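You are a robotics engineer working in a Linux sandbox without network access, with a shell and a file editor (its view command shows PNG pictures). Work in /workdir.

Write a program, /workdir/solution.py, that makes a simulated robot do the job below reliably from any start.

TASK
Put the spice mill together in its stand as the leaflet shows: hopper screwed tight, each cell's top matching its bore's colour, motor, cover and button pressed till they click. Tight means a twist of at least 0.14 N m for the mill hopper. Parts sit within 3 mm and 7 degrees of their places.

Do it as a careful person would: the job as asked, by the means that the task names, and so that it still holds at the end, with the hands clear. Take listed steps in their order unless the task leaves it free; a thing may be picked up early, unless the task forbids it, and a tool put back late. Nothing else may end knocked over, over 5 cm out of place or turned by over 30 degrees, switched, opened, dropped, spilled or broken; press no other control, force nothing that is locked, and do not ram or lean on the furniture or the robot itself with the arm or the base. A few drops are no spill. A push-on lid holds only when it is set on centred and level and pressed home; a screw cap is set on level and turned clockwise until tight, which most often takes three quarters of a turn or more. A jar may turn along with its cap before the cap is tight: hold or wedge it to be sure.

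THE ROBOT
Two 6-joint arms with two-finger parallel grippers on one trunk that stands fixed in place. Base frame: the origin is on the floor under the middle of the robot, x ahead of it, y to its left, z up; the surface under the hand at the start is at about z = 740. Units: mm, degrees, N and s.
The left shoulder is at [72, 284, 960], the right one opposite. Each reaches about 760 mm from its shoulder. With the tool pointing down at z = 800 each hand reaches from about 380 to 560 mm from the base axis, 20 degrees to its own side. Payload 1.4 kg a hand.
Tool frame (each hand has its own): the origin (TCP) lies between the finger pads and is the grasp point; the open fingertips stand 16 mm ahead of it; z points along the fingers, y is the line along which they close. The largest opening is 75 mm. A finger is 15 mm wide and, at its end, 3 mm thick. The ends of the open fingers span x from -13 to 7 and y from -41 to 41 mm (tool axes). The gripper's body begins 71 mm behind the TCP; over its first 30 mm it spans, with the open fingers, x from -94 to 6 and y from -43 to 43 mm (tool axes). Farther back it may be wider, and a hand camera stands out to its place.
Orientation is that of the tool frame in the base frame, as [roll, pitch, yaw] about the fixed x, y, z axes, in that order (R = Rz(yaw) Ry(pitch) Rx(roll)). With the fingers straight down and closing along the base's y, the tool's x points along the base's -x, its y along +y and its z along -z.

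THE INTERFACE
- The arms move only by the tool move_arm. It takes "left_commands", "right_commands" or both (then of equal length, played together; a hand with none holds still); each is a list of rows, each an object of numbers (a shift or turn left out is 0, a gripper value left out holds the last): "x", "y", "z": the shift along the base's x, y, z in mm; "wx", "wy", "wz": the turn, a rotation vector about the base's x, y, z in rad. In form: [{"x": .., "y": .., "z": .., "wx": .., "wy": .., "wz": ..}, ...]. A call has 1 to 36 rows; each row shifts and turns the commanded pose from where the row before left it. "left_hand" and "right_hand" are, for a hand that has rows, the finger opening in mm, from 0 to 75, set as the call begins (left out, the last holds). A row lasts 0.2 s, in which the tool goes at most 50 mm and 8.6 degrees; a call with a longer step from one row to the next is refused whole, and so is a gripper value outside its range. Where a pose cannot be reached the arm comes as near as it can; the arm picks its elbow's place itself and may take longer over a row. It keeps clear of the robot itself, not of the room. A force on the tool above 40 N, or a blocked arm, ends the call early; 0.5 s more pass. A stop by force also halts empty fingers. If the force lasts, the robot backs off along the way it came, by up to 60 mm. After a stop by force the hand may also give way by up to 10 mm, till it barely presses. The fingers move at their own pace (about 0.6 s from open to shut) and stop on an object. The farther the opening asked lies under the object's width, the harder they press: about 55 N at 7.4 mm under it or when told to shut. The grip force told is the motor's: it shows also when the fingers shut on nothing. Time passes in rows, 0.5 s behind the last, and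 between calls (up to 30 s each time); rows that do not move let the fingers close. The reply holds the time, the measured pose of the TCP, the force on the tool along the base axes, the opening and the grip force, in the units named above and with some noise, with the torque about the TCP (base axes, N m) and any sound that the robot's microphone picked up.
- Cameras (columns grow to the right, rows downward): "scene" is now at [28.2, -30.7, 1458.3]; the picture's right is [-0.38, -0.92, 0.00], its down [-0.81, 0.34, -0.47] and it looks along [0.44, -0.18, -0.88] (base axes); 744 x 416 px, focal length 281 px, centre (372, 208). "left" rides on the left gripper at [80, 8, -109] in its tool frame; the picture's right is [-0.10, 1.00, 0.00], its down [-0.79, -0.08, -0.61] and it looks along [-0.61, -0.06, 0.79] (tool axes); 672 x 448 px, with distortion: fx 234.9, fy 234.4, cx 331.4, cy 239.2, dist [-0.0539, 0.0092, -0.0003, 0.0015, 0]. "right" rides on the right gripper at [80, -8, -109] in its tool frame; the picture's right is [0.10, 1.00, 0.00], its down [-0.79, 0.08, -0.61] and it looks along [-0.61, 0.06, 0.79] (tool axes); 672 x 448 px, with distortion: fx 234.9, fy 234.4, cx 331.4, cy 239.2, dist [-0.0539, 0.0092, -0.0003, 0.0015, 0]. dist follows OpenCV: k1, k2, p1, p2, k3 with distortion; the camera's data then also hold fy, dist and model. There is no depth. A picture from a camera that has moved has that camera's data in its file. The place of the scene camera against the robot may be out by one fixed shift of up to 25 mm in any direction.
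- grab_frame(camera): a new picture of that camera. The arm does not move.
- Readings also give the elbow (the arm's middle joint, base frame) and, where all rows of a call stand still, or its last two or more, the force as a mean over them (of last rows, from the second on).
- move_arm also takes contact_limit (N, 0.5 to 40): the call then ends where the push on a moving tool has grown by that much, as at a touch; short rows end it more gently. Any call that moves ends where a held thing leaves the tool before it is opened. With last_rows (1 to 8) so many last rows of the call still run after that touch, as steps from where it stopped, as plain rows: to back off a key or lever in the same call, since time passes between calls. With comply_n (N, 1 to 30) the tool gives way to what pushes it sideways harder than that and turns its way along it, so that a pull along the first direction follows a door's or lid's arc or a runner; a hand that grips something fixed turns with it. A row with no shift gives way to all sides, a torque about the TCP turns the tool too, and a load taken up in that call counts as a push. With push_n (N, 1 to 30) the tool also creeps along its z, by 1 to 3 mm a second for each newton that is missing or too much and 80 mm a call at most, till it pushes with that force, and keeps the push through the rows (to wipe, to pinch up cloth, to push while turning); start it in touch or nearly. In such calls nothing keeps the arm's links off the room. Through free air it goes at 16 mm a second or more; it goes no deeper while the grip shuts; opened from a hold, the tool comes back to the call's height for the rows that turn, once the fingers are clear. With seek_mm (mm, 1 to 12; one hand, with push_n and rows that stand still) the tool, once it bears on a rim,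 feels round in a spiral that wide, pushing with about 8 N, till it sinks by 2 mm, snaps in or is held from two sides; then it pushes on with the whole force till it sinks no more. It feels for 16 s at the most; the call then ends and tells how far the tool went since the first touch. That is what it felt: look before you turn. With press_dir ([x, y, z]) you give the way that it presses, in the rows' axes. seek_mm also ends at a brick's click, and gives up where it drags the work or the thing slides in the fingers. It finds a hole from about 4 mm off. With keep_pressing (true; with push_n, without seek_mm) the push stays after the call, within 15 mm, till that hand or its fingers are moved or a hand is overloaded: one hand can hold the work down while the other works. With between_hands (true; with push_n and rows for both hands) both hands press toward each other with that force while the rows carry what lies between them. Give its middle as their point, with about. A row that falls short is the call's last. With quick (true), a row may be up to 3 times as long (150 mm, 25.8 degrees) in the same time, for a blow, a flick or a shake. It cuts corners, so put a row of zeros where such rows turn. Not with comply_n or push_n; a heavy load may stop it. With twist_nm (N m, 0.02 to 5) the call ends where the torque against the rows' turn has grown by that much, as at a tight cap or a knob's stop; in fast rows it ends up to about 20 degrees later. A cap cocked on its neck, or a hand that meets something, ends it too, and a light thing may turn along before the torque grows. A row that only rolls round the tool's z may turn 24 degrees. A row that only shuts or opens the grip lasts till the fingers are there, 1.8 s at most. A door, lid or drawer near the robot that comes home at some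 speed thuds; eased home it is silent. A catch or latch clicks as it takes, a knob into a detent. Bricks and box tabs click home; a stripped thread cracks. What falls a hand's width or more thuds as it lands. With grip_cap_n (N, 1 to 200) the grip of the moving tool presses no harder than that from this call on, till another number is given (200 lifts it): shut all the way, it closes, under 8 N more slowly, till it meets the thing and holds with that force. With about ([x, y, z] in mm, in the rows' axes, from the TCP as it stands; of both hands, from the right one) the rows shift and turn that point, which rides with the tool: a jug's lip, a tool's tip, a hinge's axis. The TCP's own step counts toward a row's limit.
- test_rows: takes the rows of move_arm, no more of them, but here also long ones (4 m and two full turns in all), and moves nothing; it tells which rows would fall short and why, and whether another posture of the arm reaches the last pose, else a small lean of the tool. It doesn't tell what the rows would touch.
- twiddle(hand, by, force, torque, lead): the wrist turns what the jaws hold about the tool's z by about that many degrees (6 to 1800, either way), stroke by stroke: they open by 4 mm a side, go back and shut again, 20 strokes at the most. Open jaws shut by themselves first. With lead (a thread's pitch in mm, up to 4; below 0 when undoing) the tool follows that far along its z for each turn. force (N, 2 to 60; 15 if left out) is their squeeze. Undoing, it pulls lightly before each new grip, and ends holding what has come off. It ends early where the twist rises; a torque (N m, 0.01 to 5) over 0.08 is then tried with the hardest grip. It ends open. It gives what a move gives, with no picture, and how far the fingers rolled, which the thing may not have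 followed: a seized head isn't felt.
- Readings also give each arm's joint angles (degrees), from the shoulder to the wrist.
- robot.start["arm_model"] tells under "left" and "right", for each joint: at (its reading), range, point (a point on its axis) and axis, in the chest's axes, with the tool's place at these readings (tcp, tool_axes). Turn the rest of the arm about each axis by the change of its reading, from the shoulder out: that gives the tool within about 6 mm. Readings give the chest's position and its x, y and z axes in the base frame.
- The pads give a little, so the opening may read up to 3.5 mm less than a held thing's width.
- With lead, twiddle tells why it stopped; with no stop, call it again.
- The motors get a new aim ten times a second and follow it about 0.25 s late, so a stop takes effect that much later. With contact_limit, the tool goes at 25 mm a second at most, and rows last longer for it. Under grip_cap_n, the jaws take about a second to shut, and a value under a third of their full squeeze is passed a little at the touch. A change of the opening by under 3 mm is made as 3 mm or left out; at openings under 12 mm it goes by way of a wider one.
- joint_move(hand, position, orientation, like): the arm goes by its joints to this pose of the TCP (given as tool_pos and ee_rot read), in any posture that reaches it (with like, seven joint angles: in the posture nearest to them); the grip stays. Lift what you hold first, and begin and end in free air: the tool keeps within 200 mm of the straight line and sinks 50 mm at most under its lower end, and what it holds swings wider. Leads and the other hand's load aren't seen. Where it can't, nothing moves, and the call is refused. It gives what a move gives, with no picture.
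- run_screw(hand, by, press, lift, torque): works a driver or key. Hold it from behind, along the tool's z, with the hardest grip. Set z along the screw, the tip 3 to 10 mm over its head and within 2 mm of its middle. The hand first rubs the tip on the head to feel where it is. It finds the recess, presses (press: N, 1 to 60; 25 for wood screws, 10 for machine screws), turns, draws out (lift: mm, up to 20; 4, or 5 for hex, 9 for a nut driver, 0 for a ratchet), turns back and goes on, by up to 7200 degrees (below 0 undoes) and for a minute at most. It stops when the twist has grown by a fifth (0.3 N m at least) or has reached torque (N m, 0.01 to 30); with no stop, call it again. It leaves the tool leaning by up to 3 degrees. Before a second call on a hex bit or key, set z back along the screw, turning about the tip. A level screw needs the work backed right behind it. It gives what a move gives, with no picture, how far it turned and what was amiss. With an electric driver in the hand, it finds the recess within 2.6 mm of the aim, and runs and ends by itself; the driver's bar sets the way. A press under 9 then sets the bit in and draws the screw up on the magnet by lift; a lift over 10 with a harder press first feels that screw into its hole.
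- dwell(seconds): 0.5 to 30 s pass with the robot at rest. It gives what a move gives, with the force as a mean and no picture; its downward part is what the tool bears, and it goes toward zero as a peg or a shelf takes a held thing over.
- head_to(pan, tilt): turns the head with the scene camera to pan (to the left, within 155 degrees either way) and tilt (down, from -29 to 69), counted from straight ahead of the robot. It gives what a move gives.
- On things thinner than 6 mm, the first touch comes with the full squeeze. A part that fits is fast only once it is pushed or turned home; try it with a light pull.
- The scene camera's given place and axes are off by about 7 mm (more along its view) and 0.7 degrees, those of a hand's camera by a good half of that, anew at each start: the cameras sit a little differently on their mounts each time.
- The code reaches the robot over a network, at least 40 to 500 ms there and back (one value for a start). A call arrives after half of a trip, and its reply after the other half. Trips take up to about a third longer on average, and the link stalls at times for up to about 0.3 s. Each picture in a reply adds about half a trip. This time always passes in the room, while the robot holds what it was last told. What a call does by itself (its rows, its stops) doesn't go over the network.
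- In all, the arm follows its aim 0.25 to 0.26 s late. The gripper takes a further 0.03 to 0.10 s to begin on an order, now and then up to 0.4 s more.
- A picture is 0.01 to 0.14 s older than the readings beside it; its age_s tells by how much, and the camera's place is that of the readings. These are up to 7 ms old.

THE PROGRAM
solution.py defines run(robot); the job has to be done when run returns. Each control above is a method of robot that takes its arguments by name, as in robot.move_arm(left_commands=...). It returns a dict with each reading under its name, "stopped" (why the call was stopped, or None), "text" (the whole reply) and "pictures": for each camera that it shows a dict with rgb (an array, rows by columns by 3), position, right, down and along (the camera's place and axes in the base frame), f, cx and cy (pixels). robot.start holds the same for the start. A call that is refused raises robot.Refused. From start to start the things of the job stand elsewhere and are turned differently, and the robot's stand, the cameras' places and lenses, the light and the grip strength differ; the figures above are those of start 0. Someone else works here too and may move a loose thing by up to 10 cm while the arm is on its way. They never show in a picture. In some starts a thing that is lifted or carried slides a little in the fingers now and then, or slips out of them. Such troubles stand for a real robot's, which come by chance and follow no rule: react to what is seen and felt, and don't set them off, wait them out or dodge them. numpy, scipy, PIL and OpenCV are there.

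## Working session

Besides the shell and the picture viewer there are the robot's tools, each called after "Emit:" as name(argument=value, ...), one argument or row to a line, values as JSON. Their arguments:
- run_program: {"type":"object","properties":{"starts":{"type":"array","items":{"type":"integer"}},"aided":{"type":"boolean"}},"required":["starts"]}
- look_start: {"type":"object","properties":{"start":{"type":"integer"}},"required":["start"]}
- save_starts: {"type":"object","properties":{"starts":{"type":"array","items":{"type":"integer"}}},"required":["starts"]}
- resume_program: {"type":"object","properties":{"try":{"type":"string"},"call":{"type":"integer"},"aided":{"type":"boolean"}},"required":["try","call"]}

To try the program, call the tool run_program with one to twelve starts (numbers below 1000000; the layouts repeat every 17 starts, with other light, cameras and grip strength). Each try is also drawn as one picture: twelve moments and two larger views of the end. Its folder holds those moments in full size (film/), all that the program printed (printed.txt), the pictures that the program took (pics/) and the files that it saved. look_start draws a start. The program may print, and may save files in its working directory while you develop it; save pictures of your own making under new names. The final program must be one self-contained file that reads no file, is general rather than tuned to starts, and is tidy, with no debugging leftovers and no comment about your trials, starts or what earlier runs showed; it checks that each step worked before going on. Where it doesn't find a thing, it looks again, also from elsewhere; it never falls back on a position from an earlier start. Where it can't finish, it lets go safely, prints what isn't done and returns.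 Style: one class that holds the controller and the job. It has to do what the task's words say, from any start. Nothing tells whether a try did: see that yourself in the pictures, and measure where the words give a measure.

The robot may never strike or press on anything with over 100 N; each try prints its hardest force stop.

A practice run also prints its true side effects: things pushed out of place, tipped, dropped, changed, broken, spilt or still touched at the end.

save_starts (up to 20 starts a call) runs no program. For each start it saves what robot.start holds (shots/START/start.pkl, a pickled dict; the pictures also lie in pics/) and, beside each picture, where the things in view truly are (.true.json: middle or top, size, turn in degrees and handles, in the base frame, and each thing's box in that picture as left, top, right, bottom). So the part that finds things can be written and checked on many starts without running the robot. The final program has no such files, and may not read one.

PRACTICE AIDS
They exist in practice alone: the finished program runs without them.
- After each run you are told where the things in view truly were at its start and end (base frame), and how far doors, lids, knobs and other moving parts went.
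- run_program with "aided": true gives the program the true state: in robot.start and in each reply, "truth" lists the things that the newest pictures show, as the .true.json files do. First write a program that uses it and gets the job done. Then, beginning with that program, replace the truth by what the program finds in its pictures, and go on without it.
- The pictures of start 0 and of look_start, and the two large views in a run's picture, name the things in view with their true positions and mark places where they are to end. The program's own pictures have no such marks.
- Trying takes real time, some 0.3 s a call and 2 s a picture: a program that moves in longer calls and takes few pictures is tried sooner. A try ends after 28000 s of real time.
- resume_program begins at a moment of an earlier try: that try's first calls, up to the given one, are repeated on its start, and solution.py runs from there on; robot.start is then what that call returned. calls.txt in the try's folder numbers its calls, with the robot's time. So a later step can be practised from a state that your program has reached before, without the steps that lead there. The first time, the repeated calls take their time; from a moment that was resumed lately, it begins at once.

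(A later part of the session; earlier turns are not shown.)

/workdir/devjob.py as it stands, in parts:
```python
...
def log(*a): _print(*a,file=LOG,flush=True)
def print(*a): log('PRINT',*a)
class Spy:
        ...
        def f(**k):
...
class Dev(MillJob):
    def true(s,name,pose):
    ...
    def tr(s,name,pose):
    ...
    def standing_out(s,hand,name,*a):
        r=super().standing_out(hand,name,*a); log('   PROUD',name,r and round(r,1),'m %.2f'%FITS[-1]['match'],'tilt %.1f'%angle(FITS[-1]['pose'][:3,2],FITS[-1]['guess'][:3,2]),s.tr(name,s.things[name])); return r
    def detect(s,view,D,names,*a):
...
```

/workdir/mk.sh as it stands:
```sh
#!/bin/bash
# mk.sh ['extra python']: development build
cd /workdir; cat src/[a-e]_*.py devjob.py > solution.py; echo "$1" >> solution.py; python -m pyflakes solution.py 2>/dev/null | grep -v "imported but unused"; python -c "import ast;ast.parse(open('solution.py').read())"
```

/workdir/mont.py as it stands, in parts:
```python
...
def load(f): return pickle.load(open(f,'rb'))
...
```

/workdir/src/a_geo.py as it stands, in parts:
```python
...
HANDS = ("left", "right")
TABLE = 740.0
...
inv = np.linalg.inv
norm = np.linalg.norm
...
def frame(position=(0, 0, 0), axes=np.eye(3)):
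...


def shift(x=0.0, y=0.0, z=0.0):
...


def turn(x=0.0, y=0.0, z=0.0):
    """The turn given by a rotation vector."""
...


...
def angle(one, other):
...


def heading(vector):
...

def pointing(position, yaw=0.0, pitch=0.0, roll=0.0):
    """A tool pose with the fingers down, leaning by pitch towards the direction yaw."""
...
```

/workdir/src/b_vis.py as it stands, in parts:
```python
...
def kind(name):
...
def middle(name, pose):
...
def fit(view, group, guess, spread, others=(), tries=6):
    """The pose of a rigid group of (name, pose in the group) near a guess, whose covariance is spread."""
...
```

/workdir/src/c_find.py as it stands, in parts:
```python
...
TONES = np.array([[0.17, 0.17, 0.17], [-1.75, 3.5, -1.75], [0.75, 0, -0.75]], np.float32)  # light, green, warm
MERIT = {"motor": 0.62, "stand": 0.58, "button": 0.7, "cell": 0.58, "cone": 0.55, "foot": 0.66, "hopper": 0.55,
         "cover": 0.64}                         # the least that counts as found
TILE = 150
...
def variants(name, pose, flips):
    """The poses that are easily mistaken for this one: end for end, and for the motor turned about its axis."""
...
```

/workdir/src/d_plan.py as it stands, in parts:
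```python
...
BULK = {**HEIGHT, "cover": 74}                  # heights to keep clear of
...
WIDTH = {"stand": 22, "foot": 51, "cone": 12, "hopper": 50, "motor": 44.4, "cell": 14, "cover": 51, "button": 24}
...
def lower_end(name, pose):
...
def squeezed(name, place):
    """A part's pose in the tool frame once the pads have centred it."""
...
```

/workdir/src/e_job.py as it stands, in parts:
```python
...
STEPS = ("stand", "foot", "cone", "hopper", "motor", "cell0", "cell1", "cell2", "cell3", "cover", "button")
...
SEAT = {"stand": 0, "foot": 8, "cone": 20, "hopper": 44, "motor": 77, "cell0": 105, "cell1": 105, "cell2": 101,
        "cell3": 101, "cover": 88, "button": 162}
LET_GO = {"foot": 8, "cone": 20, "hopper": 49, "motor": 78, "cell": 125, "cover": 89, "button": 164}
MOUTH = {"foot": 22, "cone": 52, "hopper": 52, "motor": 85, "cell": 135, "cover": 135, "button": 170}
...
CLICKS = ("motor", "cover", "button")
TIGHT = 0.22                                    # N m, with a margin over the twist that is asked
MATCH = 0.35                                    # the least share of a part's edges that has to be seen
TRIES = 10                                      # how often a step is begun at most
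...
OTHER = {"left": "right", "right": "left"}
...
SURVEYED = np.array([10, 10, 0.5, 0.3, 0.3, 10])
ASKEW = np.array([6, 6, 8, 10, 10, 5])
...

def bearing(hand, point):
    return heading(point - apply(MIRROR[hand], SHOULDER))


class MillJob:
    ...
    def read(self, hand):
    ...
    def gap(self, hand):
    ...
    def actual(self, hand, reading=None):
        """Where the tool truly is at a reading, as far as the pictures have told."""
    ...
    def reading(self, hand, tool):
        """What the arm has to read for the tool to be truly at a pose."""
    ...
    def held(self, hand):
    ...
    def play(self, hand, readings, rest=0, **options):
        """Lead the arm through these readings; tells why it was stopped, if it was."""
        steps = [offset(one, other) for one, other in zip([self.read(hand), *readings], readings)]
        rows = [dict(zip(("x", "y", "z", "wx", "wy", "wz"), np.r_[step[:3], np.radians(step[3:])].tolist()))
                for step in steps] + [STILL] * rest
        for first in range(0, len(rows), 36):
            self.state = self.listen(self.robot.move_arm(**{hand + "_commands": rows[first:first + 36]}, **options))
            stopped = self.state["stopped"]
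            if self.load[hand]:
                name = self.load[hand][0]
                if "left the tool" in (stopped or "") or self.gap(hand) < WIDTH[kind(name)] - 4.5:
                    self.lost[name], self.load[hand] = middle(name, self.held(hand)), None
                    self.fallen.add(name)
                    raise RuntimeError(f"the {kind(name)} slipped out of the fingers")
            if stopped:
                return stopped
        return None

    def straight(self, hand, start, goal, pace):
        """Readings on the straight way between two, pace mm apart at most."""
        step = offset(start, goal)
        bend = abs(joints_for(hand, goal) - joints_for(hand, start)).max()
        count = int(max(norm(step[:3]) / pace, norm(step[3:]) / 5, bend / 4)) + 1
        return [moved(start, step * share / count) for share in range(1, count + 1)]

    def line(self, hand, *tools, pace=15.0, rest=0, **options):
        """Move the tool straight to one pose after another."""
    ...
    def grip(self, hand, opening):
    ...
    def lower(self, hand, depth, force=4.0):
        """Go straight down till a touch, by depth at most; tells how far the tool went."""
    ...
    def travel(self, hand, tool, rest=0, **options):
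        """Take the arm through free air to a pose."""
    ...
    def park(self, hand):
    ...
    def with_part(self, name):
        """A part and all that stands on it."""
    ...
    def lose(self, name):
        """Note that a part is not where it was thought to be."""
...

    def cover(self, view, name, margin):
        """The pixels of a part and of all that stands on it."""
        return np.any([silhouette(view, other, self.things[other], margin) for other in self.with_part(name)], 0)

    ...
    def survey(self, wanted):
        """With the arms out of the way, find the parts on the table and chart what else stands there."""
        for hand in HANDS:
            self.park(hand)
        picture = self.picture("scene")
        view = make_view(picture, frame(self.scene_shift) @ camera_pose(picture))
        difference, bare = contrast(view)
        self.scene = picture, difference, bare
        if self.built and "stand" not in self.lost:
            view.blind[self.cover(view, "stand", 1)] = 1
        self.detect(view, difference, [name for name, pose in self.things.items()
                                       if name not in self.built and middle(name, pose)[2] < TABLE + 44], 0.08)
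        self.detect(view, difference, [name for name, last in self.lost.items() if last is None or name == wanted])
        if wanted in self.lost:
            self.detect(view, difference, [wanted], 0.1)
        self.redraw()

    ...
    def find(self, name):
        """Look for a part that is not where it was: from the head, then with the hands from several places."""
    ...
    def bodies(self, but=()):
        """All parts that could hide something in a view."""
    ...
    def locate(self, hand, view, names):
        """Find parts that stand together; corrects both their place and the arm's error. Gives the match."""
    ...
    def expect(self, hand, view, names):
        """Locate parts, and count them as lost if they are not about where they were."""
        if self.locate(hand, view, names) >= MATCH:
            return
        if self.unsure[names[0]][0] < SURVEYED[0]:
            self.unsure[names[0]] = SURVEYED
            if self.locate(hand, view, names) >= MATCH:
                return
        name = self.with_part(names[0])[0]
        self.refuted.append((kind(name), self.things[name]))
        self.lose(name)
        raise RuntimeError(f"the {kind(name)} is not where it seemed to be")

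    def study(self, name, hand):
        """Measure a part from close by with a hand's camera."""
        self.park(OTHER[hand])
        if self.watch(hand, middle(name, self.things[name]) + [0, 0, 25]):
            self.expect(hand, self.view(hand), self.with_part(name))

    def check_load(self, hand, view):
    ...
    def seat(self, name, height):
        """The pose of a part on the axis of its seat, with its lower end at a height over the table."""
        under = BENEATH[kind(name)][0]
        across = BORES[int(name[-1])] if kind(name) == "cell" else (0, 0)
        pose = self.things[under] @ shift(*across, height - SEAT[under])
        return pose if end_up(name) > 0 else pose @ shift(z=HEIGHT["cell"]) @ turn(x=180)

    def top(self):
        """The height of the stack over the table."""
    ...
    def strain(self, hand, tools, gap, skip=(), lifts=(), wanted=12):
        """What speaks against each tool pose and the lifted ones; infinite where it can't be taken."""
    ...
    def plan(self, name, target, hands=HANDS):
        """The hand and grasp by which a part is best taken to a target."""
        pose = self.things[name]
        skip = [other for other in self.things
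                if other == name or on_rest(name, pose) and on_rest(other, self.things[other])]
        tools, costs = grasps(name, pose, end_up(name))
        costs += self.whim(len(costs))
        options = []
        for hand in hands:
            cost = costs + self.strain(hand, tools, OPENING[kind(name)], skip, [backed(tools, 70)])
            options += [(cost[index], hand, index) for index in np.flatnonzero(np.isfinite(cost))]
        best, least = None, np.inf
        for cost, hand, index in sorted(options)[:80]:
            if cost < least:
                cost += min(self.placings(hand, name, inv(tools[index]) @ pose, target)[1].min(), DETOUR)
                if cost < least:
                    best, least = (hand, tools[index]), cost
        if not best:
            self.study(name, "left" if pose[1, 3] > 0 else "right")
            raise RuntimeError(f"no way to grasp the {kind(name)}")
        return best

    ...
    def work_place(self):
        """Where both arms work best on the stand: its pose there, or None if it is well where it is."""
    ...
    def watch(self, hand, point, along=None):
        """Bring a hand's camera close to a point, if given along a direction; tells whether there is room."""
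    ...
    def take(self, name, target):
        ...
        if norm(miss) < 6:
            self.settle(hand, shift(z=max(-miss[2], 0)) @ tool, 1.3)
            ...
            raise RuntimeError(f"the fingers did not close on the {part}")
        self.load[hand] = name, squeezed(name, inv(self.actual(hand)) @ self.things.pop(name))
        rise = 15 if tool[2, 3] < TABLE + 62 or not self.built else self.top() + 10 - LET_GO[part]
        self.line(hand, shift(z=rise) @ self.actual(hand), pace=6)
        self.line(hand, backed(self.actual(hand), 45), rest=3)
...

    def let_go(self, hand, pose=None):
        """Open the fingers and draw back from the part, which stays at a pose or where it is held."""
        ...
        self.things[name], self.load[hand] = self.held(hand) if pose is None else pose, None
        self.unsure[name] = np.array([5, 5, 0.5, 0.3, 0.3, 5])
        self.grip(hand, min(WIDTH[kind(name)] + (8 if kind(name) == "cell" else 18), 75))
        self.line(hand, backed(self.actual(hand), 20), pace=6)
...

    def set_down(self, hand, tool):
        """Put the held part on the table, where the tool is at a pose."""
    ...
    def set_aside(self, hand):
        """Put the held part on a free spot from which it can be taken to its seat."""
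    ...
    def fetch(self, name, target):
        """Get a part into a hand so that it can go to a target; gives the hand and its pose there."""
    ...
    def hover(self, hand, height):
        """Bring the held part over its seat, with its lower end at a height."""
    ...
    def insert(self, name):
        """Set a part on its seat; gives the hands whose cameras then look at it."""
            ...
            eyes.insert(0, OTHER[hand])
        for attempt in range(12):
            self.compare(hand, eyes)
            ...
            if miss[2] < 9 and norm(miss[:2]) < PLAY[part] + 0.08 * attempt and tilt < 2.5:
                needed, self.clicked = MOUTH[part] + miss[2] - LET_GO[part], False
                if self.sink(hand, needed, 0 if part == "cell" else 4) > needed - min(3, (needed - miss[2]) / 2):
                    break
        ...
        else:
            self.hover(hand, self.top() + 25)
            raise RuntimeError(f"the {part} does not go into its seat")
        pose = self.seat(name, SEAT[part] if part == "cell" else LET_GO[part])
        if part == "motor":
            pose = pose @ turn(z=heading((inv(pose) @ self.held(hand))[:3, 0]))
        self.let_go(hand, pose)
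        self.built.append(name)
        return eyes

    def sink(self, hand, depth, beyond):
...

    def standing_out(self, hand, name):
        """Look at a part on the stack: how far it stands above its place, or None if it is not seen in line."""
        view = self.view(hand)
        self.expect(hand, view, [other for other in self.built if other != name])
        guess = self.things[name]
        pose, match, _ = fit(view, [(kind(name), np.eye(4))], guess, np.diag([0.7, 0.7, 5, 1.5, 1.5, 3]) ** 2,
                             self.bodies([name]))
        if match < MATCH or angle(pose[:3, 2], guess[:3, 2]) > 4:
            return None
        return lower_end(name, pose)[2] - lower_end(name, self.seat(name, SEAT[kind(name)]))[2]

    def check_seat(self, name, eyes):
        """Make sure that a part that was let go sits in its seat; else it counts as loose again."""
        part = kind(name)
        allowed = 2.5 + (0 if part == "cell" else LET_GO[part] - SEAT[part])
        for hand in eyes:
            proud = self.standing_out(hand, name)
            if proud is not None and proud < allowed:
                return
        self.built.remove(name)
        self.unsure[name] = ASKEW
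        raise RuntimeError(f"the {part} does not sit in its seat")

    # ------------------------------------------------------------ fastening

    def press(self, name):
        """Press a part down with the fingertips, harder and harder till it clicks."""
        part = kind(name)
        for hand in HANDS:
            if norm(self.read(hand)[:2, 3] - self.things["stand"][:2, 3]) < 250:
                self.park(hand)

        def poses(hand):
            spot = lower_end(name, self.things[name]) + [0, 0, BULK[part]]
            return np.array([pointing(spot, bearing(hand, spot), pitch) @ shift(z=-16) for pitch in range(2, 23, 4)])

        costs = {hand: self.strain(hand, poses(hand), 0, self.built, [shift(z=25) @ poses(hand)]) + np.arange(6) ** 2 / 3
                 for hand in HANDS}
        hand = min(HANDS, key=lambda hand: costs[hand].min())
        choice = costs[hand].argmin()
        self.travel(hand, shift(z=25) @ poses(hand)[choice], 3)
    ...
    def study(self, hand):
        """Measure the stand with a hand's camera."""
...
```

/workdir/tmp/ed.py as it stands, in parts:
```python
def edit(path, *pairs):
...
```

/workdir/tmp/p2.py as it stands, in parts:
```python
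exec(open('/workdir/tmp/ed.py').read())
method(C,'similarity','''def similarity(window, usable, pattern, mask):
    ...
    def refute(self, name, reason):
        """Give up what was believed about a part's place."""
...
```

View /workdir/tmp/a.png

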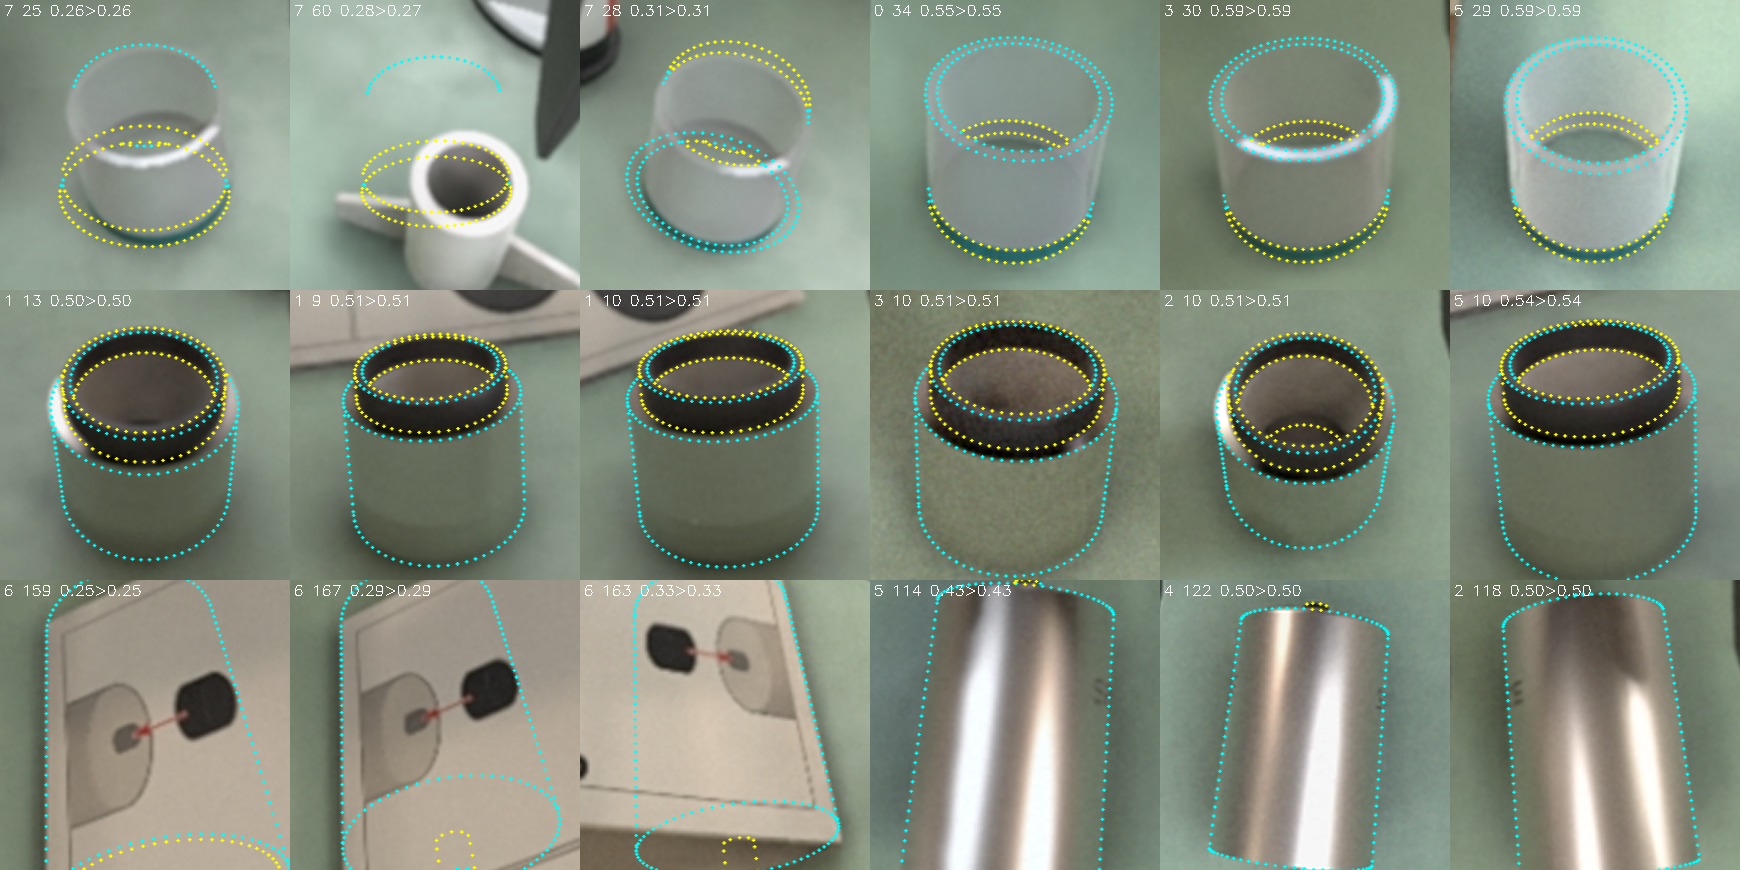

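```bash
cd /workdir && cat > tmp/p3.py <<'EOF'
exec(open('/workdir/tmp/ed.py').read())
edit(E,'''MATCH = 0.35 ''','''MATCH = 0.36 ''',
'''                name = self.load[hand][0]
                if "left the tool" in (stopped or "") or self.gap(hand) < WIDTH[kind(name)] - 4.5:
                    self.lost[name], self.load[hand] = middle(name, self.held(hand)), None
                    self.fallen.add(name)
                    raise RuntimeError(f"the {kind(name)} slipped out of the fingers")
''','''                if "left the tool" in (stopped or "") or self.gap(hand) < WIDTH[kind(self.load[hand][0])] - 4.5:
                    self.note_slip(hand)
''',
'''    def straight(self''','''    def note_slip(self, hand):
        """The held part is gone: into its seat if it was over that, else to some place on the table."""
        name = self.load[hand][0]
        centre, self.load[hand] = middle(name, self.held(hand)), None
        self.fallen.add(name)
        if self.built and norm((centre - self.things["stand"][:3, 3])[:2]) < 25:
            self.mount_part(name)
        else:
            self.lost[name] = centre
        raise RuntimeError(f"the {kind(name)} slipped out of the fingers")

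    def straight(self''',
'''    def cover(self, view''','''    def refute(self, name):
        """Note that a part is not where it seemed to be, so that this place is doubted from now on."""
        self.refuted.append((kind(name), self.things[name]))
        self.lose(name)
        raise RuntimeError(f"the {kind(name)} is not where it seemed to be")

    def mount_part(self, name):
        """Note that a part has been let go over its seat."""
        self.things[name] = self.seat(name, SEAT[name] if kind(name) == "cell" else LET_GO[name])
        self.unsure[name], self.clicked = self.unsure["stand"], self.clicked and name not in self.fallen
        self.built.append(name)

    def cover(self, view''',
'''        name = self.with_part(names[0])[0]
        self.refuted.append((kind(name), self.things[name]))
        self.lose(name)
        raise RuntimeError(f"the {kind(name)} is not where it seemed to be")
''','''        self.refute(self.with_part(names[0])[0])
''',
'''        if self.watch(hand, middle(name, self.things[name]) + [0, 0, 25]):
            self.expect(hand, self.view(hand), self.with_part(name))
''','''        near = self.watch(hand, middle(name, self.things[name]) + [0, 0, 25])
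        if near:
            self.expect(hand, self.view(hand), self.with_part(name))
        return near
''',
'''"""Measure a part from close by with a hand's camera."""''','''"""Measure a part from close by with a hand's camera; tells whether that gets there."""''',
'''            self.study(name, "left" if pose[1, 3] > 0 else "right")
''','''            if not self.study(name, nearer(pose)):
                self.refute(name)
''',
'''def bearing(hand, point):''','''def nearer(pose):
    return "left" if pose[1, 3] > 0 else "right"


def bearing(hand, point):''',
'''                                       if name not in self.built and middle(name, pose)[2] < TABLE + 44], 0.08)''',
'''                                       if name not in self.built and not self.over_stand(name, pose)], 0.08)''',
'''    def cover(self, view''','''    def over_stand(self, name, pose, within=45):
        return bool(self.built) and norm((middle(name, pose) - self.things["stand"][:3, 3])[:2]) < within

    def cover(self, view''',
'''        centre, self.load[hand] = middle(name, self.held(hand)), None
''','''        pose, self.load[hand] = self.held(hand), None
''','''        if self.built and norm((centre - self.things["stand"][:3, 3])[:2]) < 25:
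            self.mount_part(name)
        else:
            self.lost[name] = centre
''','''        if self.over_stand(name, pose, 25):
            self.mount_part(name)
        else:
            self.lost[name] = middle(name, pose)
''',
'''self.unsure[name], self.clicked = self.unsure["stand"], self.clicked and name not in self.fallen''','''self.unsure[name] = self.unsure["stand"]''',
'''        rise = 15 if tool[2, 3] < TABLE + 62 or not self.built else self.top() + 10 - LET_GO[part]
''','',
'''        self.load[hand] = name, squeezed(name, inv(self.actual(hand)) @ self.things.pop(name))
''','''        pose, self.clicked = self.things.pop(name), False
        self.load[hand] = name, squeezed(name, inv(self.actual(hand)) @ pose)
        rise = self.top() + 10 - LET_GO[part] if self.over_stand(name, pose) else 15
''',
'''        self.unsure[name] = np.array([5, 5, 0.5, 0.3, 0.3, 5])
''','''        self.unsure[name] = np.array([5, 5, 0.5, 0.3, 0.3, 6 if name in self.fallen else 5])
''',
'''        for attempt in range(12):''','''        for attempt in range(10):''',
'''                needed, self.clicked = MOUTH[part] + miss[2] - LET_GO[part], False
''','''                needed = MOUTH[part] + miss[2] - LET_GO[part]
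''',
'''            self.hover(hand, self.top() + 25)
            raise RuntimeError(f"the {part} does not go into its seat")
        pose = self.seat(name, SEAT[part] if part == "cell" else LET_GO[part])
        if part == "motor":
            pose = pose @ turn(z=heading((inv(pose) @ self.held(hand))[:3, 0]))
        self.let_go(hand, pose)
        self.built.append(name)
        return eyes
''','''            self.hover(hand, self.top() + 25)
            self.set_aside(hand)
            raise RuntimeError(f"the {part} does not go into its seat")
        self.mount_part(name)
        self.let_go(hand, self.things[name])
        return eyes
''',
'''height - SEAT[under])''','''height - SEAT[under])''',
'''lower_end(name, self.seat(name, SEAT[kind(name)]))[2]''','''lower_end(name, self.seat(name, SEAT[name]))[2]''',
)
s=open(E).read(); s=s[:s.index('    def standing_out(')]+'''    def standing_out(self, hand, name):
        """Look at a part on the stack: how far it stands above its place, or None if it is not seen in line."""
        view = self.view(hand)
        self.expect(hand, view, [other for other in self.built if other != name])
        place = self.seat(name, SEAT[name])
        spread = np.diag([0.7, 0.7, 8 if kind(name) == "cell" else 5, 1.5, 1.5, 7]) ** 2
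        pose, match, _ = max((fit(view, [(kind(name), np.eye(4))], guess, spread, self.bodies([name]))
                              for guess in variants(name, self.things[name], False)), key=lambda result: result[1])
        if match < MATCH or angle(pose[:3, 2], place[:3, 2]) > 4:
            return None
        if name == "motor":
            self.things[name] = self.things[name] @ turn(z=heading((inv(self.things[name]) @ pose)[:3, 0]))
        return lower_end(name, pose)[2] - lower_end(name, place)[2]

    def inspect(self, name, eyes, allowed):
        """Look at a part on the stack with these hands, then from new places, till it is seen low enough."""
        heights, first = [], nearer(self.things["stand"])
        for index, hand in enumerate([*eyes, first, OTHER[first]]):
            if index >= len(eyes):
                self.park(OTHER[hand])
                self.watch(hand, middle(name, self.things[name]))
            proud = self.standing_out(hand, name)
            if proud is not None and proud < allowed:
                return proud
            heights += [] if proud is None else [proud]
        return min(heights, default=np.inf)

    def check_seat(self, name, eyes):
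        """Make sure that a part that was let go sits in its seat; else it counts as loose again."""
        cell = kind(name) == "cell"
        allowed = 2.5 + (0 if cell else LET_GO[name] - SEAT[name]) + 2 * (name in CLICKS)
        proud = self.inspect(name, eyes, allowed)
        if cell and allowed <= proud < np.inf:
            proud = self.inspect(name, [self.press(name, proud, 18)], allowed)
        if proud < allowed:
            return
        self.built.remove(name)
        self.fallen.add(name)
        self.unsure[name], hand = ASKEW, OTHER[nearer(self.things["stand"])]
        if cell or self.locate(hand, self.view(hand), [name]) < MATCH + 0.08:
            self.lose(name)
        raise RuntimeError(f"the {kind(name)} does not sit in its seat")

    # ------------------------------------------------------------ fastening

    def press(self, name, proud, force):
        """Press a part down with the fingertips, harder and harder till it clicks; gives the hand."""
        for hand in HANDS:
            if norm(self.read(hand)[:2, 3] - self.things["stand"][:2, 3]) < 250:
                self.park(hand)

        def poses(hand, above):
            spot = lower_end(name, self.seat(name, SEAT[name] + proud + BULK[kind(name)] + above))
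            return np.array([pointing(spot, bearing(hand, spot), pitch) @ shift(z=-16) for pitch in range(2, 23, 4)])

        costs = {hand: self.strain(hand, poses(hand, 0), 0, self.built, [poses(hand, 25)]) + np.arange(6) ** 2 / 3
                 for hand in HANDS}
        hand = min(HANDS, key=lambda hand: costs[hand].min())
        choice = costs[hand].argmin()
        self.travel(hand, poses(hand, 25)[choice], 3)
        self.expect(hand, self.view(hand), self.built)
        self.line(hand, poses(hand, 14)[choice], rest=2, **{hand + "_hand": 22.0 if name == "cover" else 0.0})
        self.line(hand, poses(hand, 5)[choice], rest=1)
        self.lower(hand, 11 + proud)
        for push in range(6, force + 1, 6):
            if not self.clicked:
                self.play(hand, [], 5 + 3 * self.failures, push_n=push, press_dir=[0, 0, -1])
        self.play(hand, [], 3, push_n=1, press_dir=[0, 0, -1])
        self.line(hand, shift(z=40) @ self.actual(hand), pace=6)
        self.line(hand, self.actual(hand), rest=3, **{hand + "_hand": 75.0})
        return hand

    def snap(self, name):
        """Press a part till it clicks."""
        if not self.clicked:
            self.press(name, LET_GO[name] - SEAT[name], 30)
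        if not self.clicked:
            raise RuntimeError(f"the {name} did not click")
        self.things[name] = shift(z=SEAT[name] - LET_GO[name]) @ self.things[name]

    def over_hopper(self, hand, yaw, height=76):
        spot = self.things["foot"][:3, 3] + [0, 0, height - SEAT["foot"]]
        return pointing(spot, bearing(hand, spot) + yaw)

    def stroke(self, hand, way, push):
        """Give the hopper half a turn, clockwise (way 1) or back (-1); tells whether it came tight."""
        self.line(hand, self.over_hopper(hand, 90 * way), pace=6, rest=1)
        self.line(hand, self.over_hopper(hand, 90 * way), rest=1)
        self.grip(hand, 0)
        if abs(self.gap(hand) + 1 - WIDTH["hopper"]) > 3:
            self.grip(hand, 75)
            self.line(hand, shift(z=55) @ self.actual(hand))
            raise RuntimeError("the fingers did not close on the hopper")
        turns = [self.reading(hand, self.over_hopper(hand, way * (90 - 7.5 * row))) for row in range(25)]
        turns = [frame(self.read(hand)[:3, 3] - turns[0][:3, 3]) @ pose for pose in turns[1:]]
        tight = "torque grew" in (self.play(hand, turns, push_n=push, twist_nm=TIGHT if way > 0 else 1) or "")
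        if tight and way > 0:
            self.play(hand, [self.read(hand) @ turn(z=2 * row) for row in range(1, 6)], 3, push_n=16)
        self.play(hand, [], 4, push_n=1)
        self.grip(hand, 72)
        return tight

    def screw(self, way):
        """Screw the hopper tight (way 1) or loose (-1), pressing it down so that the foot does not turn along."""
        for hand in HANDS:
            self.park(hand)
        hand = min(HANDS, key=lambda hand: self.strain(
            hand, np.array([self.over_hopper(hand, yaw) for yaw in (-90, -45, 0, 45, 90)]), 75, self.built).max())
        self.travel(hand, self.over_hopper(hand, 0, 130), 3)
        self.expect(hand, self.view(hand), ["stand", "foot"])
        self.line(hand, self.over_hopper(hand, 90 * way, 125), self.over_hopper(hand, 90 * way, 100), rest=1)
        tight = any(self.stroke(hand, way, push) for push in ([12] * 5 + [18] * 4 if way > 0 else [18, 8, 4]))
        self.line(hand, shift(z=55) @ self.actual(hand), rest=1)
        return tight

    def tighten(self):
        """Screw the hopper home; if it jams before that, undo it for a new start."""
        if not self.screw(1):
            raise RuntimeError("the hopper does not come tight")
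        self.things["hopper"] = self.seat("hopper", SEAT["hopper"])
        if self.inspect("hopper", [], 2.5) >= 2.5:
            self.screw(-1)
            raise RuntimeError("the hopper jams before it is home")

    # ------------------------------------------------------------ the steps

    def place_stand(self):
        """Bring the stand to where both arms can work on it, and have each arm's camera measure it."""
        if "stand" in self.sightings:
            self.unsure["stand"] = SURVEYED * [2.2, 2.2, 1, 1, 1, 1]
            self.study("stand", nearer(self.things["stand"]))
        target = self.work_place()
        if target is not None:
            hand, tool = self.fetch("stand", target)
            self.set_down(hand, tool)
            self.expect(hand, self.view(hand), ["stand"])
        for hand in HANDS:
            self.study("stand", hand)
        self.built.append("stand")

    def do(self, name):
        """One step of the leaflet, from wherever an earlier attempt has left it."""
        if "stand" in self.lost:
            self.find("stand")
        elif name not in [*self.lost, *self.built] and not any(self.load.values()):
            self.survey(name)
        if name == "stand":
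            self.place_stand()
            return
        self.check_seat(name, [] if name in self.built else self.insert(name))
        if name == "hopper":
            self.tighten()
        elif name in CLICKS:
            self.snap(name)

    def withdraw(self):
        """Put down what is still held and take both arms out of the way."""
        for hand in HANDS:
            if self.load[hand]:
                self.set_aside(hand)
        for hand in HANDS:
            self.park(hand)

    def attempt(self, action, *arguments):
        """Begin an action again and again till it works; tells whether it did."""
        for failures in range(TRIES):
            self.failures = failures
            try:
                action(*arguments)
                return True
            except (RuntimeError, self.robot.Refused) as trouble:
                print(f"Trouble: {trouble}.")
        return False

    def run(self):
        for index, name in enumerate(STEPS):
            if not self.attempt(self.do, name):
                print("Not done:", ", ".join(STEPS[index:]))
                break
        else:
            print("The mill is put together.")
        self.attempt(self.withdraw)
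'''
s=s.replace('5 + 3 * self.failures','5 + 3 * min(self.failures, 3)')
open(E,'w').write(s)
EOF
python tmp/p3.py && ./mk.sh && cat tmp/h3.out; cat ls.py
```

```text
import sys,glob,re
for run in sys.argv[1:]:
  for d in sorted(glob.glob(f'/workdir/runs/{run}*')):
    print('==',d.split('/')[-1]); out=''; n=0; tb=False
    for l in open(d+'/log.txt'):
        l=re.sub(r' +',' ',l.strip()).replace("'",'').replace('[ ','[')
        if l.startswith('#'):
            c=l.split()[0]
            if 'force' in l.lower() and 'contact_limit' not in l: out+=f' FORCE{c}'
        elif l.startswith('STEP'): print(out[:420]); out=l.split()[1]+':'; last=None
        elif l.startswith('plan'):
            p=l.split(); t=p[2][0].upper()+p[4]
            if not out.endswith(t): out+=' '+t
        elif l.startswith('COMPARE'): n+=1
        elif l.startswith('SINK'): p=l.split(); out+=f' c{n} sink{float(p[4])-float(p[2]):+.0f}'; n=0
        elif l.startswith('PROUD'): p=l.split(); out+=f' proud {p[2]}/{p[4]} '+(re.search(r'truth \[\S+ \S+ (\S+?)\.?\] (t\S+)',l).expand(r'z\1 \2') if 'truth' in l else '')
        elif l.startswith('DETECT'): t=(' D' if ' scene ' in l else ' d')+re.search(r'lost (\[.*?\])',l).group(1).replace(' ',''); out+='' if t==' D[]' or out.endswith(t) else t
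        elif l.startswith('AT'): out+=(f' c{n}' if n else '')+f' {c} <'+l[3:].replace(' < ','<')+'>'; n=0
        elif l.startswith('PRINT') and ':' in l: out+=' !'+l.split(':',1)[1]
        elif l.startswith('Traceback'): tb=True
        elif l.startswith('END'): print(out[:420]); out=l
        elif tb and not l.startswith(('locate','load')): out=out[-250:]+' | '+l
    print(out)
```

```bash
cd /workdir && python - <<'EOF'
exec(open('/workdir/tmp/ed.py').read())
edit('devjob.py','''        r=super().standing_out(hand,name,*a); log('   PROUD',name,r and round(r,1),'m %.2f'%FITS[-1]['match'],'tilt %.1f'%angle(FITS[-1]['pose'][:3,2],FITS[-1]['guess'][:3,2]),s.tr(name,s.things[name])); return r''',
'''        r=super().standing_out(hand,name,*a); F=max(FITS[-9:] if name=='motor' else FITS[-1:],key=lambda f:f['match']); x=''
        m=s.true('motor',s.things['motor']) if 'motor' in s.built else None; t=s.true(name,s.things[name])
        if m and name=='motor': x='spin%+.0f'%((heading(s.things[name][:3,0])-m['yaw']-45+90)%180-90)
        elif m and t and kind(name)=='cell': x='ok' if (abs((heading(np.subtract(t['centre'],m['centre']))-m['yaw']-45+90)%180-90)<45)==(t['tilt']<90) else 'WRONGBORE'
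        log('   PROUD',name,r and round(r,1),'m %.2f%s'%(F['match'],x),'tilt %.1f'%angle(F['pose'][:3,2],F['guess'][:3,2]),s.tr(name,s.things[name])); return r''')
EOF
./mk.sh; sleep 200; cat tmp/h3.out
```

```text
(no output)
```

```bash
cd /workdir && for i in $(seq 50); do [ -s tmp/h3.out ] && break; sleep 10; done; sleep 3; cat tmp/h3.out
```

```text
motor 37 true med 84 false med 47 max 52 s13:73/48 s30:75/47 s2:77/44 start6:79/46 s12:80/38 s33:80/41 s28:81/47 s11:81/47
stand 38 true med 83 false med 35 max 43 s15:70/36 start6:76/29 s18:76/0 s31:77/30 start7:77/33 start1:78/35 s15:78/33 s9:80/34
button 43 true med 91 false med 51 max 61 s16:85/48 s22:87/52 s15:87/47 s15:88/53 s0:89/52 start7:89/57 start7:89/55 s33:89/49
cell 169 true med 79 false med 48 max 58 start7:60/49 start7:62/58 s22:68/46 start7:69/58 s0:70/47 s31:70/43 start0:70/46 s22:70/46
cone 29 true med 80 false med 37 max 48 s10:50/27 s10:57/37 s27:61/0 s22:72/36 s32:72/48 s6:75/29 s23:76/0 s31:76/36
foot 30 true med 81 false med 53 max 57 s12:69/53 s16:74/53 s5:77/49 s18:77/49 s32:78/54 s11:78/55 s25:79/51 s31:80/55
hopper 33 true med 66 false med 45 max 52 s18:54/39 start1:55/47 s1:55/46 s1:56/47 start1:56/47 s31:60/50 start4:60/45 start7:60/51
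cover 37 true med 75 false med 53 max 59 s33:66/51 start6:67/54 start6:68/54 s14:69/48 s6:70/46 s10:71/53 s18:72/44 s22:73/53

real	8m2.342s
user	15m21.107s
sys	0m0.370s
```

```bash
cd /workdir && sed -i 's/"hopper": 0.55,/"hopper": 0.53,/; s/"cover": 0.64}/"cover": 0.62}/' src/c_find.py && ./mk.sh && df -h /workdir | tail -1; du -sh runs
```

```text
/dev/vda        252G  5.6G   76G   7% /
3.8G	runs
```

Emit:
run_program(
  starts=[0,1,5,6,7,8,9,10],
  aided=true,
)

```text
start 0: the program ran to its end; ended at 1164 s after 415 calls; force stops 0; side effects: none; picture: runs/039_start0/film.png
truly, at the start (base frame, mm): mill stand middle [375.0, -142.0, 751.0], turned 112.0 degrees; mill foot middle [668.0, -267.0, 762.0], turned 116.0 degrees; grinding cone middle [421.0, -452.0, 773.0], turned 97.0 degrees; battery cell middle [259.0, -291.0, 755.0], turned -104.0 degrees; battery cell middle [251.0, -324.0, 755.0], turned -104.0 degrees; battery cell middle [243.0, -357.0, 755.0], turned -104.0 degrees; battery cell middle [235.0, -390.0, 755.0], turned -104.0 degrees; mill hopper middle [397.0, -377.0, 760.0], turned 115.0 degrees; motor unit middle [538.0, -232.0, 769.0], turned -101.0 degrees; mill cover middle [326.0, -532.0, 765.0], turned -109.0 degrees; mill button middle [409.0, -586.0, 747.0], turned -30.0 degrees; whipping paddle middle [103.0, -576.0, 769.0], turned -120.0 degrees; drive spindle middle [12.0, -624.0, 777.0], turned -135.0 degrees; processor lid middle [237.0, -682.0, 765.0], turned 135.0 degrees; processor base middle [38.0, -775.0, 807.0], turned -135.0 degrees; cell rest middle [247.0, -341.0, 747.0], turned -104.0 degrees
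truly, at the end (base frame, mm): mill stand middle [338.0, -72.0, 751.0], turned 127.0 degrees; mill foot middle [338.0, -73.0, 770.0], turned 117.0 degrees; grinding cone middle [337.0, -73.0, 793.0], turned 152.0 degrees; battery cell middle [349.0, -78.0, 870.0], turned -87.0 degrees; battery cell middle [326.0, -68.0, 870.0], turned -33.0 degrees; battery cell middle [236.0, -390.0, 755.0], turned -103.0 degrees; mill hopper middle [338.0, -73.0, 804.0], turned -5.0 degrees; motor unit middle [338.0, -73.0, 846.0], turned -65.0 degrees; mill cover middle [326.0, -532.0, 765.0], turned -109.0 degrees; mill button middle [409.0, -586.0, 747.0], turned -30.0 degrees; whipping paddle middle [103.0, -576.0, 769.0], turned -120.0 degrees; drive spindle middle [12.0, -624.0, 777.0], turned -135.0 degrees; processor base middle [38.0, -775.0, 807.0], turned -135.0 degrees; processor lid middle [237.0, -682.0, 765.0], turned 135.0 degrees; paddle knob middle [-35.0, -672.0, 748.0], turned 135.0 degrees; cell rest middle [247.0, -340.0, 747.0], turned -103.0 degrees
built 7

start 1: the program ran to its end; ended at 969 s after 524 calls; force stops 0; side effects: none; picture: runs/039_start1/film.png
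truly, at the start (base frame, mm): mill stand middle [522.0, 139.0, 751.0], turned -87.0 degrees; mill foot middle [633.0, 14.0, 762.0], turned -2.0 degrees; grinding cone middle [502.0, 270.0, 773.0], turned 55.0 degrees; battery cell middle [473.0, -12.0, 755.0], turned -96.0 degrees; battery cell middle [470.0, -45.0, 755.0], turned -96.0 degrees; battery cell middle [467.0, -79.0, 755.0], turned -96.0 degrees; battery cell middle [463.0, -113.0, 755.0], turned -96.0 degrees; mill hopper middle [370.0, -64.0, 760.0], turned 130.0 degrees; motor unit middle [559.0, -66.0, 769.0], turned 151.0 degrees; mill cover middle [630.0, 190.0, 765.0], turned -82.0 degrees; mill button middle [400.0, 147.0, 747.0], turned 8.0 degrees; drive spindle middle [450.0, -433.0, 777.0], turned -90.0 degrees; paddle knob middle [450.0, -500.0, 748.0], turned 180.0 degrees; food pusher middle [450.0, -569.0, 767.0], turned -90.0 degrees; whipping paddle middle [480.0, -335.0, 769.0], turned -75.0 degrees; processor base middle [575.0, -521.0, 807.0], turned -90.0 degrees
truly, at the end (base frame, mm): mill stand middle [323.0, 62.0, 751.0], turned -119.0 degrees; mill foot middle [323.0, 62.0, 770.0], turned -32.0 degrees; mill hopper middle [323.0, 62.0, 804.0], turned -70.0 degrees; motor unit middle [323.0, 62.0, 846.0], turned 174.0 degrees; mill cover middle [323.0, 62.0, 869.0], turned 107.0 degrees; mill button middle [323.0, 62.0, 909.0], turned -13.0 degrees; food pusher middle [450.0, -569.0, 767.0], turned -90.0 degrees; drive spindle middle [450.0, -433.0, 777.0], turned -90.0 degrees; paddle knob middle [450.0, -500.0, 748.0], turned 180.0 degrees
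built 11

start 5: the program ran to its end; ended at 1091 s after 585 calls; force stops 0; side effects: none; picture: runs/039_start5/film.png
truly, at the start (base frame, mm): mill stand middle [533.0, 283.0, 751.0], turned 14.0 degrees; mill foot middle [638.0, 102.0, 762.0], turned 137.0 degrees; grinding cone middle [597.0, -10.0, 773.0], turned -45.0 degrees; battery cell middle [451.0, 83.0, 755.0], turned -105.0 degrees; battery cell middle [443.0, 50.0, 755.0], turned -105.0 degrees; battery cell middle [434.0, 17.0, 755.0], turned -105.0 degrees; battery cell middle [425.0, -16.0, 755.0], turned -105.0 degrees; mill hopper middle [308.0, 130.0, 760.0], turned -58.0 degrees; motor unit middle [547.0, 66.0, 769.0], turned 69.0 degrees; mill cover middle [586.0, -189.0, 765.0], turned 92.0 degrees; mill button middle [490.0, 162.0, 747.0], turned -164.0 degrees; drive spindle middle [500.0, -433.0, 777.0], turned -90.0 degrees; cell rest middle [438.0, 34.0, 747.0], turned -105.0 degrees; paddle knob middle [500.0, -500.0, 748.0], turned 180.0 degrees; whipping paddle middle [530.0, -335.0, 769.0], turned -75.0 degrees; food pusher middle [500.0, -569.0, 767.0], turned -90.0 degrees
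truly, at the end (base frame, mm): mill stand middle [320.0, -67.0, 751.0], turned -100.0 degrees; mill foot middle [320.0, -67.0, 770.0], turned 99.0 degrees; grinding cone middle [320.0, -67.0, 793.0], turned -27.0 degrees; mill hopper middle [320.0, -67.0, 804.0], turned 82.0 degrees; motor unit middle [320.0, -67.0, 846.0], turned 15.0 degrees; mill cover middle [320.0, -67.0, 869.0], turned -119.0 degrees; mill button middle [320.0, -67.0, 909.0], turned 176.0 degrees
built 11

start 6: the program ran to its end; ended at 983 s after 552 calls; force stops 0; side effects: none; picture: runs/039_start6/film.png
truly, at the start (base frame, mm): mill stand middle [332.0, 222.0, 751.0], turned -40.0 degrees; mill foot middle [642.0, 315.0, 762.0], turned 17.0 degrees; grinding cone middle [630.0, 104.0, 773.0], turned -98.0 degrees; battery cell middle [410.0, 84.0, 755.0], turned -117.0 degrees; battery cell middle [394.0, 54.0, 755.0], turned -117.0 degrees; battery cell middle [379.0, 24.0, 755.0], turned -117.0 degrees; battery cell middle [364.0, -7.0, 755.0], turned -117.0 degrees; mill hopper middle [610.0, 167.0, 760.0], turned 13.0 degrees; motor unit middle [540.0, -78.0, 769.0], turned 133.0 degrees; mill cover middle [561.0, 11.0, 765.0], turned 58.0 degrees; mill button middle [509.0, -184.0, 747.0], turned 9.0 degrees; cell rest middle [387.0, 39.0, 747.0], turned -117.0 degrees; whipping paddle middle [480.0, -285.0, 769.0], turned -75.0 degrees; drive spindle middle [450.0, -383.0, 777.0], turned -90.0 degrees; paddle knob middle [450.0, -450.0, 748.0], turned 180.0 degrees; processor lid middle [650.0, -265.0, 765.0], turned 180.0 degrees
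truly, at the end (base frame, mm): mill stand middle [363.0, -121.0, 751.0], turned -54.0 degrees; mill foot middle [363.0, -122.0, 770.0], turned -45.0 degrees; grinding cone middle [363.0, -122.0, 793.0], turned -160.0 degrees; mill hopper middle [363.0, -122.0, 804.0], turned 139.0 degrees; motor unit middle [363.0, -122.0, 846.0], turned 165.0 degrees; mill cover middle [363.0, -122.0, 869.0], turned 95.0 degrees; mill button middle [363.0, -122.0, 909.0], turned 8.0 degrees; food pusher middle [450.0, -519.0, 767.0], turned -90.0 degrees; paddle knob middle [450.0, -450.0, 748.0], turned 180.0 degrees; drive spindle middle [450.0, -383.0, 777.0], turned -90.0 degrees
built 11

start 7: the program ran to its end; ended at 1560 s after 571 calls; force stops 0; side effects: none; picture: runs/039_start7/film.png
truly, at the start (base frame, mm): mill stand middle [309.0, -106.0, 751.0], turned 19.0 degrees; mill foot middle [408.0, 201.0, 762.0], turned 124.0 degrees; grinding cone middle [614.0, 122.0, 773.0], turned 110.0 degrees; battery cell middle [446.0, -29.0, 755.0], turned -70.0 degrees; battery cell middle [457.0, -61.0, 755.0], turned -70.0 degrees; battery cell middle [469.0, -92.0, 755.0], turned -70.0 degrees; battery cell middle [481.0, -124.0, 755.0], turned -70.0 degrees; mill hopper middle [579.0, -54.0, 760.0], turned -105.0 degrees; motor unit middle [588.0, 32.0, 769.0], turned 97.0 degrees; mill cover middle [646.0, -241.0, 765.0], turned -22.0 degrees; mill button middle [552.0, -165.0, 747.0], turned -61.0 degrees; cell rest middle [463.0, -76.0, 747.0], turned -70.0 degrees; whipping paddle middle [480.0, -385.0, 769.0], turned -75.0 degrees; drive spindle middle [450.0, -483.0, 777.0], turned -90.0 degrees
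truly, at the end (base frame, mm): mill stand middle [321.0, 59.0, 751.0], turned 36.0 degrees; mill foot middle [321.0, 59.0, 770.0], turned 112.0 degrees; grinding cone middle [321.0, 59.0, 793.0], turned 73.0 degrees; battery cell middle [309.0, 60.0, 866.0], turned 161.0 degrees; battery cell middle [319.0, 47.0, 870.0], turned -2.0 degrees; battery cell middle [323.0, 71.0, 870.0], turned -26.0 degrees; battery cell middle [333.0, 57.0, 866.0], turned 154.0 degrees; mill hopper middle [321.0, 59.0, 804.0], turned 52.0 degrees; motor unit middle [321.0, 59.0, 846.0], turned 38.0 degrees; mill cover middle [646.0, -241.0, 765.0], turned -22.0 degrees; mill button middle [552.0, -165.0, 747.0], turned -61.0 degrees; drive spindle middle [450.0, -483.0, 777.0], turned -90.0 degrees; food pusher middle [450.0, -619.0, 767.0], turned -90.0 degrees; paddle knob middle [450.0, -550.0, 748.0], turned 180.0 degrees; whipping paddle middle [480.0, -385.0, 769.0], turned -75.0 degrees
built 9

start 8: the program ran to its end; ended at 959 s after 512 calls; force stops 0; side effects: none; picture: runs/039_start8/film.png
truly, at the start (base frame, mm): mill stand middle [363.0, 201.0, 751.0], turned 122.0 degrees; mill foot middle [519.0, 206.0, 762.0], turned 144.0 degrees; grinding cone middle [617.0, 202.0, 773.0], turned -53.0 degrees; battery cell middle [468.0, -7.0, 755.0], turned -93.0 degrees; battery cell middle [466.0, -41.0, 755.0], turned -93.0 degrees; battery cell middle [464.0, -75.0, 755.0], turned -93.0 degrees; battery cell middle [462.0, -109.0, 755.0], turned -93.0 degrees; mill hopper middle [567.0, 294.0, 760.0], turned 115.0 degrees; motor unit middle [556.0, 24.0, 769.0], turned -50.0 degrees; mill cover middle [572.0, -80.0, 765.0], turned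 105.0 degrees; mill button middle [305.0, 6.0, 747.0], turned -170.0 degrees; drive spindle middle [450.0, -433.0, 777.0], turned -90.0 degrees; paddle knob middle [450.0, -500.0, 748.0], turned 180.0 degrees; food pusher middle [450.0, -569.0, 767.0], turned -90.0 degrees; whipping paddle middle [480.0, -335.0, 769.0], turned -75.0 degrees; processor base middle [575.0, -521.0, 807.0], turned -90.0 degrees
truly, at the end (base frame, mm): mill stand middle [361.0, 117.0, 751.0], turned 107.0 degrees; mill foot middle [361.0, 118.0, 770.0], turned 86.0 degrees; mill hopper middle [361.0, 118.0, 804.0], turned -124.0 degrees; motor unit middle [361.0, 118.0, 846.0], turned -48.0 degrees; mill cover middle [361.0, 118.0, 869.0], turned -134.0 degrees; mill button middle [361.0, 118.0, 909.0], turned -143.0 degrees; food pusher middle [450.0, -569.0, 767.0], turned -90.0 degrees; drive spindle middle [450.0, -433.0, 777.0], turned -90.0 degrees; paddle knob middle [450.0, -500.0, 748.0], turned 180.0 degrees
built 11

start 9: the program ran to its end; ended at 1170 s after 577 calls; force stops 0; side effects: none; picture: runs/039_start9/film.png
truly, at the start (base frame, mm): mill stand middle [581.0, 42.0, 751.0], turned -18.0 degrees; mill foot middle [361.0, 164.0, 762.0], turned -70.0 degrees; grinding cone middle [445.0, 279.0, 773.0], turned 75.0 degrees; battery cell middle [456.0, 59.0, 755.0], turned -120.0 degrees; battery cell middle [439.0, 29.0, 755.0], turned -120.0 degrees; battery cell middle [422.0, 0.0, 755.0], turned -120.0 degrees; battery cell middle [405.0, -29.0, 755.0], turned -120.0 degrees; mill hopper middle [676.0, 174.0, 760.0], turned -8.0 degrees; motor unit middle [516.0, -237.0, 769.0], turned -82.0 degrees; mill cover middle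 [499.0, 197.0, 765.0], turned -161.0 degrees; mill button middle [546.0, -97.0, 747.0], turned -96.0 degrees; cell rest middle [431.0, 15.0, 747.0], turned -120.0 degrees; whipping paddle middle [480.0, -335.0, 769.0], turned -75.0 degrees
truly, at the end (base frame, mm): mill stand middle [320.0, 71.0, 751.0], turned -6.0 degrees; mill foot middle [320.0, 71.0, 770.0], turned -134.0 degrees; mill hopper middle [320.0, 71.0, 804.0], turned 96.0 degrees; motor unit middle [320.0, 71.0, 846.0], turned -73.0 degrees; mill cover middle [320.0, 71.0, 869.0], turned 112.0 degrees; mill button middle [320.0, 71.0, 909.0], turned -74.0 degrees; food pusher middle [450.0, -569.0, 767.0], turned -90.0 degrees; drive spindle middle [450.0, -433.0, 777.0], turned -90.0 degrees; paddle knob middle [450.0, -500.0, 748.0], turned 180.0 degrees
built 11

start 10: the program ran to its end; ended at 1077 s after 534 calls; force stops 0; side effects: none; picture: runs/039_start10/film.png
truly, at the start (base frame, mm): mill stand middle [470.0, 41.0, 751.0], turned 109.0 degrees; mill foot middle [566.0, 154.0, 762.0], turned -81.0 degrees; grinding cone middle [678.0, 6.0, 773.0], turned -16.0 degrees; battery cell middle [446.0, -65.0, 755.0], turned -85.0 degrees; battery cell middle [449.0, -98.0, 755.0], turned -85.0 degrees; battery cell middle [452.0, -132.0, 755.0], turned -85.0 degrees; battery cell middle [454.0, -166.0, 755.0], turned -85.0 degrees; mill hopper middle [569.0, -117.0, 760.0], turned 89.0 degrees; motor unit middle [608.0, 11.0, 769.0], turned 109.0 degrees; mill cover middle [595.0, -222.0, 765.0], turned -119.0 degrees; mill button middle [344.0, -121.0, 747.0], turned 76.0 degrees; drive spindle middle [450.0, -483.0, 777.0], turned -90.0 degrees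; food pusher middle [450.0, -619.0, 767.0], turned -90.0 degrees; paddle knob middle [450.0, -550.0, 748.0], turned 180.0 degrees; whipping paddle middle [480.0, -385.0, 769.0], turned -75.0 degrees; processor base middle [575.0, -571.0, 807.0], turned -90.0 degrees
truly, at the end (base frame, mm): mill stand middle [317.0, 50.0, 751.0], turned 36.0 degrees; mill foot middle [317.0, 50.0, 770.0], turned -127.0 degrees; grinding cone middle [317.0, 50.0, 793.0], turned -93.0 degrees; mill hopper middle [317.0, 50.0, 804.0], turned -88.0 degrees; motor unit middle [317.0, 50.0, 846.0], turned 95.0 degrees; mill cover middle [317.0, 50.0, 869.0], turned -134.0 degrees; mill button middle [317.0, 50.0, 909.0], turned 67.0 degrees; drive spindle middle [450.0, -483.0, 777.0], turned -90.0 degrees; food pusher middle [450.0, -619.0, 767.0], turned -90.0 degrees; paddle knob middle [450.0, -550.0, 748.0], turned 180.0 degrees
built 11
```

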